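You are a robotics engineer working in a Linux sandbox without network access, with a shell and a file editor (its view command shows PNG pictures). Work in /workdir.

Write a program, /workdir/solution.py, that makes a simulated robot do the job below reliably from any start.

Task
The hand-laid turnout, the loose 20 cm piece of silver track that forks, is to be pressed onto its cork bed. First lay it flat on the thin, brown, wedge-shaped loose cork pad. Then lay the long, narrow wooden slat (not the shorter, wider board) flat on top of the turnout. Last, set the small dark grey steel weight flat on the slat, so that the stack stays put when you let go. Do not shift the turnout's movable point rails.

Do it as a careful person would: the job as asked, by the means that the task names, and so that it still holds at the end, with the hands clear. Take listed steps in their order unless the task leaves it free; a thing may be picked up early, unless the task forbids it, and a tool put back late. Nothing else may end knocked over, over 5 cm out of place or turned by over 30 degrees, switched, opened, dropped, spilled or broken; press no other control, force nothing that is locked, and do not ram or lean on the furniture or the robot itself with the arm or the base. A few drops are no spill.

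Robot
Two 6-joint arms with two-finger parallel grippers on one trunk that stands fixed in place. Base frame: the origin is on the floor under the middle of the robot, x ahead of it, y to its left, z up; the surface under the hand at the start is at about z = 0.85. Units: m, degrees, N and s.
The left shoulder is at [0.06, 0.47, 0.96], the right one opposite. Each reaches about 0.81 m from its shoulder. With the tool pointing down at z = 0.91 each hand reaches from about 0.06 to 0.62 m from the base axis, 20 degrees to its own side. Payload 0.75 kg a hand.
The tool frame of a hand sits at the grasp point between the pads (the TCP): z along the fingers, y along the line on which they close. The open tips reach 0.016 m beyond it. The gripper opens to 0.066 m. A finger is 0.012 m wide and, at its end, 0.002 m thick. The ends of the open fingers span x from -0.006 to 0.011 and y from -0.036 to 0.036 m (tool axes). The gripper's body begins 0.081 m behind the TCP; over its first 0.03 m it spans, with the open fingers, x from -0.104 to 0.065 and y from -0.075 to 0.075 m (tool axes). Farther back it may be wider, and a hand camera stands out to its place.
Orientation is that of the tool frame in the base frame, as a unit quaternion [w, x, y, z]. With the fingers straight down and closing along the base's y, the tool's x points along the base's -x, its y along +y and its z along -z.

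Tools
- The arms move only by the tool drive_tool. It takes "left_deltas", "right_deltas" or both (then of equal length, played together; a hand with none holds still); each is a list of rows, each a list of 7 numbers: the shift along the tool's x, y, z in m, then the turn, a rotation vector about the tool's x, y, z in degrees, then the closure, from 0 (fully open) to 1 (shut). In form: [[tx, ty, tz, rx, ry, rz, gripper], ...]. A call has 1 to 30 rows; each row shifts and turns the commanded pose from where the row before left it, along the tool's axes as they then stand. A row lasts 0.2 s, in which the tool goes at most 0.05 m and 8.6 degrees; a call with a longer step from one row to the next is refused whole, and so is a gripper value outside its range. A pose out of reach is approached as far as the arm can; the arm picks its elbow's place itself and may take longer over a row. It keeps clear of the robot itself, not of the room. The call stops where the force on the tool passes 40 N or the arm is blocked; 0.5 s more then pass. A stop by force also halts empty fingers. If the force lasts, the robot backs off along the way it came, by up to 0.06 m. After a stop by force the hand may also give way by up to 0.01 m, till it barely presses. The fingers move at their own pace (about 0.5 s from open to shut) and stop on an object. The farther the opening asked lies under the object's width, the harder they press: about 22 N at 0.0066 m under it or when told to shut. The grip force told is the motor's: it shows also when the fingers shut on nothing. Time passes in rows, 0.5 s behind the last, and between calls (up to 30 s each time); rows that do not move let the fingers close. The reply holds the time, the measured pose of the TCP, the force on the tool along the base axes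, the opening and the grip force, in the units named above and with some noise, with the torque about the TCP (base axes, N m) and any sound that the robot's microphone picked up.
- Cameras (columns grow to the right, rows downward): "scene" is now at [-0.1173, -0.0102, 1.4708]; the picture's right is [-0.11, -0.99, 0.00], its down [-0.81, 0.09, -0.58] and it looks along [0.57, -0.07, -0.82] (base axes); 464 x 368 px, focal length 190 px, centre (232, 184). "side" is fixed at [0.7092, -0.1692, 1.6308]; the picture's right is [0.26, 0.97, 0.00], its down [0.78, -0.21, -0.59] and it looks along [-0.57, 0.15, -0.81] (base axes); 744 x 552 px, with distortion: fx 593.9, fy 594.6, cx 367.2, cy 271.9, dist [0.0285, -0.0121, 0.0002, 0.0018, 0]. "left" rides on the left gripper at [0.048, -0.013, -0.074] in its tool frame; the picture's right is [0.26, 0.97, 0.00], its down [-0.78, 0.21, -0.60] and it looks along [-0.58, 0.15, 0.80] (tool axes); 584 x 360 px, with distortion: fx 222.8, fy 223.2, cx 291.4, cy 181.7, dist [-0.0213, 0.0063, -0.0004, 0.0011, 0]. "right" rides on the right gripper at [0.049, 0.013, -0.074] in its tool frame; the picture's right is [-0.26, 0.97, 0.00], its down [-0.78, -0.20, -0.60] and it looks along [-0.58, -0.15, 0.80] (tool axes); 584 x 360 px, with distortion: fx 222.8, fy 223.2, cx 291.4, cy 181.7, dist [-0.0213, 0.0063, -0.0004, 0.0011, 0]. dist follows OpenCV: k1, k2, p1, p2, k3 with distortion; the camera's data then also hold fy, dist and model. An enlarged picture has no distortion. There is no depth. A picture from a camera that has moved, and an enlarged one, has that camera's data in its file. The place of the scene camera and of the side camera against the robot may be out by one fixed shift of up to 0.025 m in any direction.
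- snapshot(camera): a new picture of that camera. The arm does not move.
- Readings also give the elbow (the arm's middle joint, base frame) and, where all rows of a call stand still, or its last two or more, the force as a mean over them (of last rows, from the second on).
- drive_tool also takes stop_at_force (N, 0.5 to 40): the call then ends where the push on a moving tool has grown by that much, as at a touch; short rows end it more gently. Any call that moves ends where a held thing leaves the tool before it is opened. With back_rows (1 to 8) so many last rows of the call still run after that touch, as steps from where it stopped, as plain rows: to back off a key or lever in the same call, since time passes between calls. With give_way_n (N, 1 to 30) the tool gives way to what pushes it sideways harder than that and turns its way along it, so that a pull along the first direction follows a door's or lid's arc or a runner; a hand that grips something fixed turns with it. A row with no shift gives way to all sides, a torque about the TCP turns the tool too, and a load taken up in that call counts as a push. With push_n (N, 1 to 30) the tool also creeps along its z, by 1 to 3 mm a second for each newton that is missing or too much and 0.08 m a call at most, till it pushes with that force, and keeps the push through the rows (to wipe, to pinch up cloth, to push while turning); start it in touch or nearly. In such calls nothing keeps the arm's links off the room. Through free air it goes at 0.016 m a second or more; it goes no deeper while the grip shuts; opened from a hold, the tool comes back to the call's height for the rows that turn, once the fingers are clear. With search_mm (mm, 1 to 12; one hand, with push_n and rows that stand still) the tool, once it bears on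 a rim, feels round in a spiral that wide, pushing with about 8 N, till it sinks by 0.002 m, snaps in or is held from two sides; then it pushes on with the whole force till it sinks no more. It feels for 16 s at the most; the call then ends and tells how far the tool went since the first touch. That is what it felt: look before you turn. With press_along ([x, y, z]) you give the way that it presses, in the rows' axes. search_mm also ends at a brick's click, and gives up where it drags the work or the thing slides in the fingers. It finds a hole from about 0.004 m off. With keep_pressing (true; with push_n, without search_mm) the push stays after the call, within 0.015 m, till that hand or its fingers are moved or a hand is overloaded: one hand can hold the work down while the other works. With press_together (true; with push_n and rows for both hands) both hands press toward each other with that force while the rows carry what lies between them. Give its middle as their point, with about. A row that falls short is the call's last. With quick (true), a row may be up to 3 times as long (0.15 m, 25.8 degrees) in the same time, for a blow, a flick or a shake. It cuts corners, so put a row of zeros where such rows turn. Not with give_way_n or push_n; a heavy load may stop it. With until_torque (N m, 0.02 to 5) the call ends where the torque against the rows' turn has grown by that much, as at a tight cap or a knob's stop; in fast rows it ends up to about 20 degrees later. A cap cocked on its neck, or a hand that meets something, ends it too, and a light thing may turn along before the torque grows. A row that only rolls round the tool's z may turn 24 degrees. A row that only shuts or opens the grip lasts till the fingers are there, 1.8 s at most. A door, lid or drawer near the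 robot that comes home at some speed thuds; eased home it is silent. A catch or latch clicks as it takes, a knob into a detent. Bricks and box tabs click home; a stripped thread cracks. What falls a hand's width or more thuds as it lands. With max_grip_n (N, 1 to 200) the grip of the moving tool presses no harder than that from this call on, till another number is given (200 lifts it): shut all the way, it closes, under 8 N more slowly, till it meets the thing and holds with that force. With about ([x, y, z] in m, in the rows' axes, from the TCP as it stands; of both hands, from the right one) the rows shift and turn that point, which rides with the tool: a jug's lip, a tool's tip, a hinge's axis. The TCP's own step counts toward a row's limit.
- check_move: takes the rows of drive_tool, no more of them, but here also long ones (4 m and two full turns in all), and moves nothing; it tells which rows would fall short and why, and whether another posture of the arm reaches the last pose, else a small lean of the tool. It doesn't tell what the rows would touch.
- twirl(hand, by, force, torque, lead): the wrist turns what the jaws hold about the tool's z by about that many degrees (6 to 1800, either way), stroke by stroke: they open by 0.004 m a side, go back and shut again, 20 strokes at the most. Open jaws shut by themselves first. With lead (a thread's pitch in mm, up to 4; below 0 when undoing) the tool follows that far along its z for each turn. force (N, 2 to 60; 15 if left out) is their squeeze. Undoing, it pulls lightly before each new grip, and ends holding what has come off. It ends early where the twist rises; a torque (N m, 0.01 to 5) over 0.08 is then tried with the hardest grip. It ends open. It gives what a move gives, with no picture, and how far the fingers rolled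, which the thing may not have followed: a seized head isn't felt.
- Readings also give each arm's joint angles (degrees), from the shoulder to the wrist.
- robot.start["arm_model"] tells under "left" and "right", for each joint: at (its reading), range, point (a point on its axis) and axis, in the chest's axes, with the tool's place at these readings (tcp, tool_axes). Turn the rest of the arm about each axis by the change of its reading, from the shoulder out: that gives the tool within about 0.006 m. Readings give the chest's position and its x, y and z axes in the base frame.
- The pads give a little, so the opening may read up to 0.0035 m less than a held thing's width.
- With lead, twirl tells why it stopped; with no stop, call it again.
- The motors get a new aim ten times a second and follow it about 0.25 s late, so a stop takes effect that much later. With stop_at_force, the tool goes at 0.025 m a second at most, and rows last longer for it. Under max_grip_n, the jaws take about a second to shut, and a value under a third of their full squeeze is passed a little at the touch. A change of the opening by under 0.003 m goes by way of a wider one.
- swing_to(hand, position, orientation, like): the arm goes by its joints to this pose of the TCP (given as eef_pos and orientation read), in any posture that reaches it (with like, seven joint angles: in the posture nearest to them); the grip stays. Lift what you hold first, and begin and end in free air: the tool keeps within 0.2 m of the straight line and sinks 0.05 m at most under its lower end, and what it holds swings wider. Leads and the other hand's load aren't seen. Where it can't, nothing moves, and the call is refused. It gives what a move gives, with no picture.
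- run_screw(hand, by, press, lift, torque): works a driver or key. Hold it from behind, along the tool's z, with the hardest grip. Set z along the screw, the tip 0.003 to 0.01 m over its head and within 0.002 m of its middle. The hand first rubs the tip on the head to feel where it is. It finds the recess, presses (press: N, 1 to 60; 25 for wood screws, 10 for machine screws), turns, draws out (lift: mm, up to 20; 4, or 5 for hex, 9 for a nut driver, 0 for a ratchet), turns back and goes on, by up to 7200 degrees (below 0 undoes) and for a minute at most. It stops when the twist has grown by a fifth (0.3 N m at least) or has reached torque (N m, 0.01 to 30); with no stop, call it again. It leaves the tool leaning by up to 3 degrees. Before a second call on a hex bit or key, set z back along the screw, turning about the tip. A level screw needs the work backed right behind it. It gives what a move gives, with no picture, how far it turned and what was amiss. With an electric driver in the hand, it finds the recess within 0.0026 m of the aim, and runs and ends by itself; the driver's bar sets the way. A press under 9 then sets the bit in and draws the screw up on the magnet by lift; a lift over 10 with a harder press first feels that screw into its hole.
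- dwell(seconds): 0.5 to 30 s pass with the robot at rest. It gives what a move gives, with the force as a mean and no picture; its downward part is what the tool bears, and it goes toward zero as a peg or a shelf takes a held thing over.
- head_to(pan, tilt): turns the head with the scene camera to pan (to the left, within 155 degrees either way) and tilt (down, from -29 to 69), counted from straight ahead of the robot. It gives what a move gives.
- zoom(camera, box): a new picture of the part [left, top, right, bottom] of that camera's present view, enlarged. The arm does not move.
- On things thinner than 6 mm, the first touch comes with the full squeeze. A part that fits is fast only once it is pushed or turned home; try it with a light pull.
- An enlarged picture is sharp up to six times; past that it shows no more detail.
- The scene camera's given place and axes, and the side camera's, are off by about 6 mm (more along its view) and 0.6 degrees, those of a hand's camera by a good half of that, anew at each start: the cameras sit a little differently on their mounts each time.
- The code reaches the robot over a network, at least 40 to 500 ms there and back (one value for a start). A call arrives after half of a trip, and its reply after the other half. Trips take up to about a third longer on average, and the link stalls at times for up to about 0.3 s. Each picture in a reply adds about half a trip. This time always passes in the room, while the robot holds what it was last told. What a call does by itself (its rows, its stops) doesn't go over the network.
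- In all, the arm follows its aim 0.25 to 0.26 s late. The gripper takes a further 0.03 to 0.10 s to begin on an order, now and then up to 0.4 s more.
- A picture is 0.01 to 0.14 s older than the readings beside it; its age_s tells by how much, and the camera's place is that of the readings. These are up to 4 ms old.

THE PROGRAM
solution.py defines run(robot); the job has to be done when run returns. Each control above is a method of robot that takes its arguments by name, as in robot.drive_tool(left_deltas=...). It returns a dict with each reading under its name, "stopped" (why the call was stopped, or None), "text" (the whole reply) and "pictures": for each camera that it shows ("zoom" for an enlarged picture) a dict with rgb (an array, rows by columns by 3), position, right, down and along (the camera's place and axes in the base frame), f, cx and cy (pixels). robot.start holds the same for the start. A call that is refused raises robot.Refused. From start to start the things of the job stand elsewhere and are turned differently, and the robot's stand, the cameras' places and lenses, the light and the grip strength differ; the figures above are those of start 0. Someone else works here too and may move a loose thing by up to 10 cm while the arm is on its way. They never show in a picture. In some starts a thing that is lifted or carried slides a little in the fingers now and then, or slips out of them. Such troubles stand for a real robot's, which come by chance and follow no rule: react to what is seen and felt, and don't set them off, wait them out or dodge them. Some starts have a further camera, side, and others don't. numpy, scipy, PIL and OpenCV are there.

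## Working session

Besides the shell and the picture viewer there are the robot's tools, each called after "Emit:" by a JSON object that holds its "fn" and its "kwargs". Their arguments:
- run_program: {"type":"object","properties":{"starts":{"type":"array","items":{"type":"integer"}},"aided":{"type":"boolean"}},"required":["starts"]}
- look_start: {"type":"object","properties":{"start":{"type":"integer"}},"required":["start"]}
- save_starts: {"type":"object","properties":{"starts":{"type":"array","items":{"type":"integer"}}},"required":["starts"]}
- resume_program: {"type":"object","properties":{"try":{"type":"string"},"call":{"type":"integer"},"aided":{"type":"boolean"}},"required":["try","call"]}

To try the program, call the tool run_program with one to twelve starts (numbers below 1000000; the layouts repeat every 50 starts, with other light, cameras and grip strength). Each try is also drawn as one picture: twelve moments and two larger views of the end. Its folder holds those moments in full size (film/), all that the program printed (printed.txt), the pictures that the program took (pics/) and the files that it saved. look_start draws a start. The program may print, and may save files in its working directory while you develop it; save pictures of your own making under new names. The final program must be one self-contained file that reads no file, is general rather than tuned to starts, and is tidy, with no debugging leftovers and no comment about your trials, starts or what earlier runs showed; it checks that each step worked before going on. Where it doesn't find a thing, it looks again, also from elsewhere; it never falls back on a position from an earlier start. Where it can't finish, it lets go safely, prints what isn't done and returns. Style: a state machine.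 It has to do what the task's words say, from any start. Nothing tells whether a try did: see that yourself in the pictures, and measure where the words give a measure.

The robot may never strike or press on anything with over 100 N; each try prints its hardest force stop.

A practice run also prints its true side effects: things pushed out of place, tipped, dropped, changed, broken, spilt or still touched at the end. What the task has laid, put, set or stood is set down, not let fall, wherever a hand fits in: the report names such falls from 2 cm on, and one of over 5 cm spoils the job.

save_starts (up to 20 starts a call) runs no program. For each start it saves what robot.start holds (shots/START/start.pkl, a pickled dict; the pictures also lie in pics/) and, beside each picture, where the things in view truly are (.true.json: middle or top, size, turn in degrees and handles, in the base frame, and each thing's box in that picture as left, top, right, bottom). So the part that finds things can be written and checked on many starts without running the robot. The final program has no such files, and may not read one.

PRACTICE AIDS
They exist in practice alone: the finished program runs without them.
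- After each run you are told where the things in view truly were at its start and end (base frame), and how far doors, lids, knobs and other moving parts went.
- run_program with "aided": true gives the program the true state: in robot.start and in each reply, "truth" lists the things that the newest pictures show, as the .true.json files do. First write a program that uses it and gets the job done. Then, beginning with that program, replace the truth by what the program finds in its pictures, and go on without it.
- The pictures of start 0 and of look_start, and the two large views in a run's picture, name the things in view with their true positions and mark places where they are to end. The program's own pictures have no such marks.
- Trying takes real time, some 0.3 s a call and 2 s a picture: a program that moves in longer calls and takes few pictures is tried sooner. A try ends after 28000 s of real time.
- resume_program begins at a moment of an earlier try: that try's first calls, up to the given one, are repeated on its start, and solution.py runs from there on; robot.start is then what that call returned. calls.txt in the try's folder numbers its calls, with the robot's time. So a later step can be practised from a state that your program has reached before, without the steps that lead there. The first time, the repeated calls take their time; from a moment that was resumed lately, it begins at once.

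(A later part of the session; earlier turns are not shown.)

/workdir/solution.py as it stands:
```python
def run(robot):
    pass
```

Emit:
{"fn": "resume_program", "kwargs": {"try": "059_start1205", "call": 37}}

```text
start 1205: the program ran to its end; ended at 53 s after 0 calls; force stops 0; side effects: none; picture: runs/060_start1205/film.png
truly, at the start (base frame, m): hand-laid turnout middle [0.359, -0.06, 0.851], turned -90.0 degrees; cork turnout pad middle [0.365, -0.191, 0.851], turned -11.0 degrees; wooden slat middle [0.395, 0.201, 0.852], turned 123.0 degrees; steel gluing weight middle [0.288, 0.06, 0.86], turned 3.0 degrees; point blades middle [0.326, -0.052, 0.852], turned to 0.0 degrees (shut 0.0, open 1.0); throw bar middle [0.273, -0.049, 0.851], slid to 0.0 (shut 0.0, open 0.002); sanding block middle [0.535, 0.275, 0.865], turned -86.0 degrees; glue spreader middle [0.61, 0.08, 0.852], turned -90.0 degrees; scrap of sandpaper middle [0.62, 0.026, 0.852]; track cleaning block middle [0.615, 0.28, 0.859], turned -82.0 degrees; basswood tie board middle [0.522, -0.38, 0.851], turned -90.0 degrees; needle file middle [0.629, -0.089, 0.851], turned -55.0 degrees; spool of solder middle [0.598, 0.38, 0.866], turned -90.0 degrees; nippers handle middle [0.724, 0.12, 0.857], turned to -0.0 degrees (shut 0.0, open 56.0); art brush middle [0.39, -0.535, 0.855], turned -2.0 degrees
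truly, at the end (base frame, m): hand-laid turnout middle [0.366, -0.202, 0.854], turned -94.0 degrees; cork turnout pad middle [0.365, -0.191, 0.851], turned -11.0 degrees; wooden slat middle [0.395, 0.201, 0.852], turned 123.0 degrees; steel gluing weight middle [0.288, 0.06, 0.86], turned 3.0 degrees; throw bar middle [0.282, -0.184, 0.854], slid to 0.0 (shut 0.0, open 0.002); point blades middle [0.334, -0.192, 0.855], turned to 0.0 degrees (shut 0.0, open 1.0); art brush middle [0.39, -0.535, 0.855], turned -2.0 degrees; tie stain jar lid middle [0.39, -0.61, 0.895], turned -90.0 degrees; basswood tie board middle [0.522, -0.38, 0.851], turned -90.0 degrees; tie stain jar middle [0.39, -0.61, 0.874], turned -90.0 degrees; sanding block middle [0.535, 0.275, 0.865], turned -86.0 degrees; pencil middle [0.515, 0.5, 0.854], turned -87.0 degrees; teaspoon middle [0.29, -0.65, 0.857], turned -85.0 degrees; spool of solder middle [0.598, 0.38, 0.866], turned -90.0 degrees; offcut of ties middle [0.58, 0.495, 0.851], turned -35.0 degrees; tumbler middle [0.49, -0.65, 0.896], turned -90.0 degrees
truly, parts that move: point blades turns from 0 (shut) to 1 (open) degrees: 0 at the start, 0 to 0 on the way, 0 at the end; throw bar slides from 0 (shut) to 2 (open) mm: 0 at the start, 0 to 0 on the way, 0 at the end; nippers handle turns from 0 (shut) to 56 (open) degrees: -0 at the start, -0 to -0 on the way, -0 at the end
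```

Emit:
{"fn": "resume_program", "kwargs": {"try": "059_start1205", "call": 109}}

```text
start 1205: the program ran to its end; ended at 151 s after 0 calls; force stops 0; side effects: none; picture: runs/061_start1205/film.png
truly, at the start (base frame, m): hand-laid turnout middle [0.359, -0.06, 0.851], turned -90.0 degrees; cork turnout pad middle [0.365, -0.191, 0.851], turned -11.0 degrees; wooden slat middle [0.395, 0.201, 0.852], turned 123.0 degrees; steel gluing weight middle [0.288, 0.06, 0.86], turned 3.0 degrees; point blades middle [0.326, -0.052, 0.852], turned to 0.0 degrees (shut 0.0, open 1.0); throw bar middle [0.273, -0.049, 0.851], slid to 0.0 (shut 0.0, open 0.002); sanding block middle [0.535, 0.275, 0.865], turned -86.0 degrees; glue spreader middle [0.61, 0.08, 0.852], turned -90.0 degrees; scrap of sandpaper middle [0.62, 0.026, 0.852]; track cleaning block middle [0.615, 0.28, 0.859], turned -82.0 degrees; basswood tie board middle [0.522, -0.38, 0.851], turned -90.0 degrees; needle file middle [0.629, -0.089, 0.851], turned -55.0 degrees; spool of solder middle [0.598, 0.38, 0.866], turned -90.0 degrees; nippers handle middle [0.724, 0.12, 0.857], turned to -0.0 degrees (shut 0.0, open 56.0); art brush middle [0.39, -0.535, 0.855], turned -2.0 degrees
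truly, at the end (base frame, m): hand-laid turnout middle [0.366, -0.202, 0.854], turned -94.0 degrees; cork turnout pad middle [0.365, -0.191, 0.851], turned -11.0 degrees; wooden slat middle [0.365, -0.195, 0.858], turned -7.0 degrees; steel gluing weight middle [0.288, 0.06, 0.86], turned 3.0 degrees; throw bar middle [0.282, -0.184, 0.854], slid to 0.0 (shut 0.0, open 0.002); point blades middle [0.334, -0.192, 0.855], turned to 0.0 degrees (shut 0.0, open 1.0); art brush middle [0.39, -0.535, 0.855], turned -2.0 degrees; tie stain jar lid middle [0.39, -0.61, 0.895], turned -90.0 degrees; basswood tie board middle [0.522, -0.38, 0.851], turned -90.0 degrees; tie stain jar middle [0.39, -0.61, 0.874], turned -90.0 degrees; sanding block middle [0.535, 0.275, 0.865], turned -86.0 degrees; pencil middle [0.515, 0.5, 0.854], turned -87.0 degrees; teaspoon middle [0.29, -0.65, 0.857], turned -85.0 degrees; offcut of ties middle [0.565, 0.46, 0.851], turned -75.0 degrees; spool of solder middle [0.598, 0.38, 0.866], turned -90.0 degrees; offcut of ties middle [0.58, 0.495, 0.851], turned -35.0 degrees
truly, parts that move: point blades turns from 0 (shut) to 1 (open) degrees: 0 at the start, 0 to 0 on the way, 0 at the end; throw bar slides from 0 (shut) to 2 (open) mm: 0 at the start, 0 to 0 on the way, 0 at the end; nippers handle turns from 0 (shut) to 56 (open) degrees: -0 at the start, -0 to -0 on the way, -0 at the end
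```

```bash
cd /workdir && grep -n swing_to runs/059_start1200/calls.txt; echo; grep -n swing_to runs/059_start1211/calls.txt
```

```text
1:1 1.7 s swing_to
2:2 2.9 s swing_to
29:29 49.4 s swing_to
60:60 90.2 s swing_to
92:92 132.3 s swing_to
124:124 172.8 s swing_to
159:159 232.2 s swing_to

1:1 1.6 s swing_to
2:2 3.3 s swing_to
15:15 26.9 s swing_to
51:51 80.8 s swing_to
75:75 122.5 s swing_to
105:105 163.9 s swing_to
140:140 215.8 s swing_to
179:179 273.9 s swing_to
210:210 317.1 s swing_to
244:244 377.9 s swing_to
```

Emit:
{"fn": "resume_program", "kwargs": {"try": "059_start1205", "call": 139}}

```text
start 1205: the program ran to its end; ended at 190 s after 0 calls; force stops 0; side effects: weight is still touched; picture: runs/062_start1205/film.png
truly, at the start (base frame, m): hand-laid turnout middle [0.359, -0.06, 0.851], turned -90.0 degrees; cork turnout pad middle [0.365, -0.191, 0.851], turned -11.0 degrees; wooden slat middle [0.395, 0.201, 0.852], turned 123.0 degrees; steel gluing weight middle [0.288, 0.06, 0.86], turned 3.0 degrees; point blades middle [0.326, -0.052, 0.852], turned to 0.0 degrees (shut 0.0, open 1.0); throw bar middle [0.273, -0.049, 0.851], slid to 0.0 (shut 0.0, open 0.002); sanding block middle [0.535, 0.275, 0.865], turned -86.0 degrees; glue spreader middle [0.61, 0.08, 0.852], turned -90.0 degrees; scrap of sandpaper middle [0.62, 0.026, 0.852]; track cleaning block middle [0.615, 0.28, 0.859], turned -82.0 degrees; basswood tie board middle [0.522, -0.38, 0.851], turned -90.0 degrees; needle file middle [0.629, -0.089, 0.851], turned -55.0 degrees; spool of solder middle [0.598, 0.38, 0.866], turned -90.0 degrees; nippers handle middle [0.724, 0.12, 0.857], turned to -0.0 degrees (shut 0.0, open 56.0); art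 brush middle [0.39, -0.535, 0.855], turned -2.0 degrees
truly, at the end (base frame, m): hand-laid turnout middle [0.366, -0.202, 0.854], turned -94.0 degrees; cork turnout pad middle [0.365, -0.191, 0.851], turned -11.0 degrees; wooden slat middle [0.365, -0.195, 0.858], turned -7.0 degrees; steel gluing weight middle [0.365, -0.195, 0.874], turned -7.0 degrees; basswood tie board middle [0.522, -0.38, 0.851], turned -90.0 degrees; scrap of sandpaper middle [0.62, 0.026, 0.852]; art brush middle [0.39, -0.535, 0.855], turned -2.0 degrees; glue spreader middle [0.61, 0.08, 0.852], turned -90.0 degrees; sanding block middle [0.535, 0.275, 0.865], turned -86.0 degrees; pencil middle [0.515, 0.5, 0.854], turned -87.0 degrees; offcut of ties middle [0.565, 0.46, 0.851], turned -75.0 degrees; tie stain jar lid middle [0.39, -0.61, 0.895], turned -90.0 degrees; tie stain jar middle [0.39, -0.61, 0.874], turned -90.0 degrees; spool of solder middle [0.598, 0.38, 0.866], turned -90.0 degrees; offcut of ties middle [0.58, 0.495, 0.851], turned -35.0 degrees; track cleaning block middle [0.615, 0.28, 0.859], turned -82.0 degrees
truly, parts that move: point blades turns from 0 (shut) to 1 (open) degrees: 0 at the start, 0 to 0 on the way, 0 at the end; throw bar slides from 0 (shut) to 2 (open) mm: 0 at the start, 0 to 0 on the way, 0 at the end; nippers handle turns from 0 (shut) to 56 (open) degrees: -0 at the start, -0 to -0 on the way, -0 at the end
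```

Emit:
{"fn": "resume_program", "kwargs": {"try": "059_start1205", "call": 142}}

```text
start 1205: the program ran to its end; ended at 208 s after 0 calls; force stops 0; side effects: weight is still touched; picture: runs/063_start1205/film.png
truly, at the start (base frame, m): hand-laid turnout middle [0.359, -0.06, 0.851], turned -90.0 degrees; cork turnout pad middle [0.365, -0.191, 0.851], turned -11.0 degrees; wooden slat middle [0.395, 0.201, 0.852], turned 123.0 degrees; steel gluing weight middle [0.288, 0.06, 0.86], turned 3.0 degrees; point blades middle [0.326, -0.052, 0.852], turned to 0.0 degrees (shut 0.0, open 1.0); throw bar middle [0.273, -0.049, 0.851], slid to 0.0 (shut 0.0, open 0.002); sanding block middle [0.535, 0.275, 0.865], turned -86.0 degrees; glue spreader middle [0.61, 0.08, 0.852], turned -90.0 degrees; scrap of sandpaper middle [0.62, 0.026, 0.852]; track cleaning block middle [0.615, 0.28, 0.859], turned -82.0 degrees; basswood tie board middle [0.522, -0.38, 0.851], turned -90.0 degrees; needle file middle [0.629, -0.089, 0.851], turned -55.0 degrees; spool of solder middle [0.598, 0.38, 0.866], turned -90.0 degrees; nippers handle middle [0.724, 0.12, 0.857], turned to -0.0 degrees (shut 0.0, open 56.0); art brush middle [0.39, -0.535, 0.855], turned -2.0 degrees
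truly, at the end (base frame, m): hand-laid turnout middle [0.366, -0.202, 0.854], turned -94.0 degrees; cork turnout pad middle [0.365, -0.191, 0.851], turned -11.0 degrees; wooden slat middle [0.365, -0.195, 0.858], turned -7.0 degrees; steel gluing weight middle [0.363, -0.196, 0.87], turned -7.0 degrees; basswood tie board middle [0.522, -0.38, 0.851], turned -90.0 degrees; scrap of sandpaper middle [0.62, 0.026, 0.852]; art brush middle [0.39, -0.535, 0.855], turned -2.0 degrees; glue spreader middle [0.61, 0.08, 0.852], turned -90.0 degrees; sanding block middle [0.535, 0.275, 0.865], turned -86.0 degrees; pencil middle [0.515, 0.5, 0.854], turned -87.0 degrees; offcut of ties middle [0.565, 0.46, 0.851], turned -75.0 degrees; tie stain jar middle [0.39, -0.61, 0.874], turned -90.0 degrees; tie stain jar lid middle [0.39, -0.61, 0.895], turned -90.0 degrees; spool of solder middle [0.598, 0.38, 0.866], turned -90.0 degrees; offcut of ties middle [0.58, 0.495, 0.851], turned -35.0 degrees; track cleaning block middle [0.615, 0.28, 0.859], turned -82.0 degrees
truly, parts that move: point blades turns from 0 (shut) to 1 (open) degrees: 0 at the start, 0 to 0 on the way, 0 at the end; throw bar slides from 0 (shut) to 2 (open) mm: 0 at the start, 0 to 0 on the way, 0 at the end; nippers handle turns from 0 (shut) to 56 (open) degrees: -0 at the start, -0 to -0 on the way, -0 at the end
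```

Emit:
{"fn": "resume_program", "kwargs": {"try": "059_start1205", "call": 143}}

```text
start 1205: the program ran to its end; ended at 209 s after 0 calls; force stops 0; side effects: none; picture: runs/064_start1205/film.png
truly, at the start (base frame, m): hand-laid turnout middle [0.359, -0.06, 0.851], turned -90.0 degrees; cork turnout pad middle [0.365, -0.191, 0.851], turned -11.0 degrees; wooden slat middle [0.395, 0.201, 0.852], turned 123.0 degrees; steel gluing weight middle [0.288, 0.06, 0.86], turned 3.0 degrees; point blades middle [0.326, -0.052, 0.852], turned to 0.0 degrees (shut 0.0, open 1.0); throw bar middle [0.273, -0.049, 0.851], slid to 0.0 (shut 0.0, open 0.002); sanding block middle [0.535, 0.275, 0.865], turned -86.0 degrees; glue spreader middle [0.61, 0.08, 0.852], turned -90.0 degrees; scrap of sandpaper middle [0.62, 0.026, 0.852]; track cleaning block middle [0.615, 0.28, 0.859], turned -82.0 degrees; basswood tie board middle [0.522, -0.38, 0.851], turned -90.0 degrees; needle file middle [0.629, -0.089, 0.851], turned -55.0 degrees; spool of solder middle [0.598, 0.38, 0.866], turned -90.0 degrees; nippers handle middle [0.724, 0.12, 0.857], turned to -0.0 degrees (shut 0.0, open 56.0); art brush middle [0.39, -0.535, 0.855], turned -2.0 degrees
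truly, at the end (base frame, m): hand-laid turnout middle [0.366, -0.202, 0.854], turned -94.0 degrees; cork turnout pad middle [0.365, -0.191, 0.851], turned -11.0 degrees; wooden slat middle [0.364, -0.195, 0.858], turned -7.0 degrees; steel gluing weight middle [0.363, -0.196, 0.87], turned -7.0 degrees; basswood tie board middle [0.522, -0.38, 0.851], turned -90.0 degrees; scrap of sandpaper middle [0.62, 0.026, 0.852]; art brush middle [0.39, -0.535, 0.855], turned -2.0 degrees; glue spreader middle [0.61, 0.08, 0.852], turned -90.0 degrees; sanding block middle [0.535, 0.275, 0.865], turned -86.0 degrees; pencil middle [0.515, 0.5, 0.854], turned -87.0 degrees; offcut of ties middle [0.565, 0.46, 0.851], turned -75.0 degrees; tie stain jar middle [0.39, -0.61, 0.874], turned -90.0 degrees; tie stain jar lid middle [0.39, -0.61, 0.895], turned -90.0 degrees; spool of solder middle [0.598, 0.38, 0.866], turned -90.0 degrees; offcut of ties middle [0.58, 0.495, 0.851], turned -35.0 degrees; track cleaning block middle [0.615, 0.28, 0.859], turned -82.0 degrees
truly, parts that move: point blades turns from 0 (shut) to 1 (open) degrees: 0 at the start, 0 to 0 on the way, 0 at the end; throw bar slides from 0 (shut) to 2 (open) mm: 0 at the start, 0 to 0 on the way, 0 at the end; nippers handle turns from 0 (shut) to 56 (open) degrees: -0 at the start, -0 to -0 on the way, -0 at the end
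```

```bash
cd /workdir && printf 'def run(robot):\n    robot.dwell(seconds=20)\n' > solution.py
```

```text
(no output)
```

Emit:
{"fn": "resume_program", "kwargs": {"try": "059_start1205", "call": 143}}

```text
start 1205: the program ran to its end; ended at 229 s after 1 calls; force stops 0; side effects: none; picture: runs/065_start1205/film.png
truly, at the start (base frame, m): hand-laid turnout middle [0.359, -0.06, 0.851], turned -90.0 degrees; cork turnout pad middle [0.365, -0.191, 0.851], turned -11.0 degrees; wooden slat middle [0.395, 0.201, 0.852], turned 123.0 degrees; steel gluing weight middle [0.288, 0.06, 0.86], turned 3.0 degrees; point blades middle [0.326, -0.052, 0.852], turned to 0.0 degrees (shut 0.0, open 1.0); throw bar middle [0.273, -0.049, 0.851], slid to 0.0 (shut 0.0, open 0.002); sanding block middle [0.535, 0.275, 0.865], turned -86.0 degrees; glue spreader middle [0.61, 0.08, 0.852], turned -90.0 degrees; scrap of sandpaper middle [0.62, 0.026, 0.852]; track cleaning block middle [0.615, 0.28, 0.859], turned -82.0 degrees; basswood tie board middle [0.522, -0.38, 0.851], turned -90.0 degrees; needle file middle [0.629, -0.089, 0.851], turned -55.0 degrees; spool of solder middle [0.598, 0.38, 0.866], turned -90.0 degrees; nippers handle middle [0.724, 0.12, 0.857], turned to -0.0 degrees (shut 0.0, open 56.0); art brush middle [0.39, -0.535, 0.855], turned -2.0 degrees
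truly, at the end (base frame, m): hand-laid turnout middle [0.366, -0.202, 0.854], turned -94.0 degrees; cork turnout pad middle [0.365, -0.191, 0.851], turned -11.0 degrees; wooden slat middle [0.364, -0.195, 0.858], turned -7.0 degrees; steel gluing weight middle [0.363, -0.196, 0.87], turned -7.0 degrees; basswood tie board middle [0.522, -0.38, 0.851], turned -90.0 degrees; scrap of sandpaper middle [0.62, 0.026, 0.852]; art brush middle [0.39, -0.535, 0.855], turned -2.0 degrees; glue spreader middle [0.61, 0.08, 0.852], turned -90.0 degrees; sanding block middle [0.535, 0.275, 0.865], turned -86.0 degrees; pencil middle [0.515, 0.5, 0.854], turned -87.0 degrees; offcut of ties middle [0.565, 0.46, 0.851], turned -75.0 degrees; tie stain jar middle [0.39, -0.61, 0.874], turned -90.0 degrees; tie stain jar lid middle [0.39, -0.61, 0.895], turned -90.0 degrees; spool of solder middle [0.598, 0.38, 0.866], turned -90.0 degrees; offcut of ties middle [0.58, 0.495, 0.851], turned -35.0 degrees; track cleaning block middle [0.615, 0.28, 0.859], turned -82.0 degrees
truly, parts that move: point blades turns from 0 (shut) to 1 (open) degrees: 0 at the start, 0 to 0 on the way, 0 at the end; throw bar slides from 0 (shut) to 2 (open) mm: 0 at the start, 0 to 0 on the way, 0 at the end; nippers handle turns from 0 (shut) to 56 (open) degrees: -0 at the start, -0 to -0 on the way, -0 at the end
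```

```bash
cd /workdir && printf 'def run(robot):\n    pass\n' > solution.py
```

```text
(no output)
```

Emit:
{"fn": "resume_program", "kwargs": {"try": "059_start1205", "call": 147}}

```text
start 1205: the program ran to its end; ended at 213 s after 0 calls; force stops 0; side effects: none; picture: runs/066_start1205/film.png
truly, at the start (base frame, m): hand-laid turnout middle [0.359, -0.06, 0.851], turned -90.0 degrees; cork turnout pad middle [0.365, -0.191, 0.851], turned -11.0 degrees; wooden slat middle [0.395, 0.201, 0.852], turned 123.0 degrees; steel gluing weight middle [0.288, 0.06, 0.86], turned 3.0 degrees; point blades middle [0.326, -0.052, 0.852], turned to 0.0 degrees (shut 0.0, open 1.0); throw bar middle [0.273, -0.049, 0.851], slid to 0.0 (shut 0.0, open 0.002); sanding block middle [0.535, 0.275, 0.865], turned -86.0 degrees; glue spreader middle [0.61, 0.08, 0.852], turned -90.0 degrees; scrap of sandpaper middle [0.62, 0.026, 0.852]; track cleaning block middle [0.615, 0.28, 0.859], turned -82.0 degrees; basswood tie board middle [0.522, -0.38, 0.851], turned -90.0 degrees; needle file middle [0.629, -0.089, 0.851], turned -55.0 degrees; spool of solder middle [0.598, 0.38, 0.866], turned -90.0 degrees; nippers handle middle [0.724, 0.12, 0.857], turned to -0.0 degrees (shut 0.0, open 56.0); art brush middle [0.39, -0.535, 0.855], turned -2.0 degrees
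truly, at the end (base frame, m): hand-laid turnout middle [0.366, -0.202, 0.854], turned -94.0 degrees; cork turnout pad middle [0.365, -0.191, 0.851], turned -11.0 degrees; wooden slat middle [0.364, -0.195, 0.858], turned -7.0 degrees; steel gluing weight middle [0.363, -0.196, 0.87], turned -7.0 degrees; throw bar middle [0.282, -0.184, 0.854], slid to 0.0001 (shut 0.0, open 0.002); art brush middle [0.39, -0.535, 0.855], turned -2.0 degrees; tie stain jar lid middle [0.39, -0.61, 0.895], turned -90.0 degrees; tie stain jar middle [0.39, -0.61, 0.874], turned -90.0 degrees; basswood tie board middle [0.522, -0.38, 0.851], turned -90.0 degrees; sanding block middle [0.535, 0.275, 0.865], turned -86.0 degrees; pencil middle [0.515, 0.5, 0.854], turned -87.0 degrees; teaspoon middle [0.29, -0.65, 0.857], turned -85.0 degrees; offcut of ties middle [0.565, 0.46, 0.851], turned -75.0 degrees; spool of solder middle [0.598, 0.38, 0.866], turned -90.0 degrees; tumbler middle [0.49, -0.65, 0.896], turned -90.0 degrees; offcut of ties middle [0.58, 0.495, 0.851], turned -35.0 degrees
truly, parts that move: point blades turns from 0 (shut) to 1 (open) degrees: 0 at the start, 0 to 0 on the way, 0 at the end; throw bar slides from 0 (shut) to 2 (open) mm: 0 at the start, 0 to 0.1 on the way, 0.1 at the end; nippers handle turns from 0 (shut) to 56 (open) degrees: -0 at the start, -0 to -0 on the way, -0 at the end
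```

```bash
cd /workdir && cp final_v15.py solution.py && python3 -m py_compile solution.py
```

```text
(no output)
```

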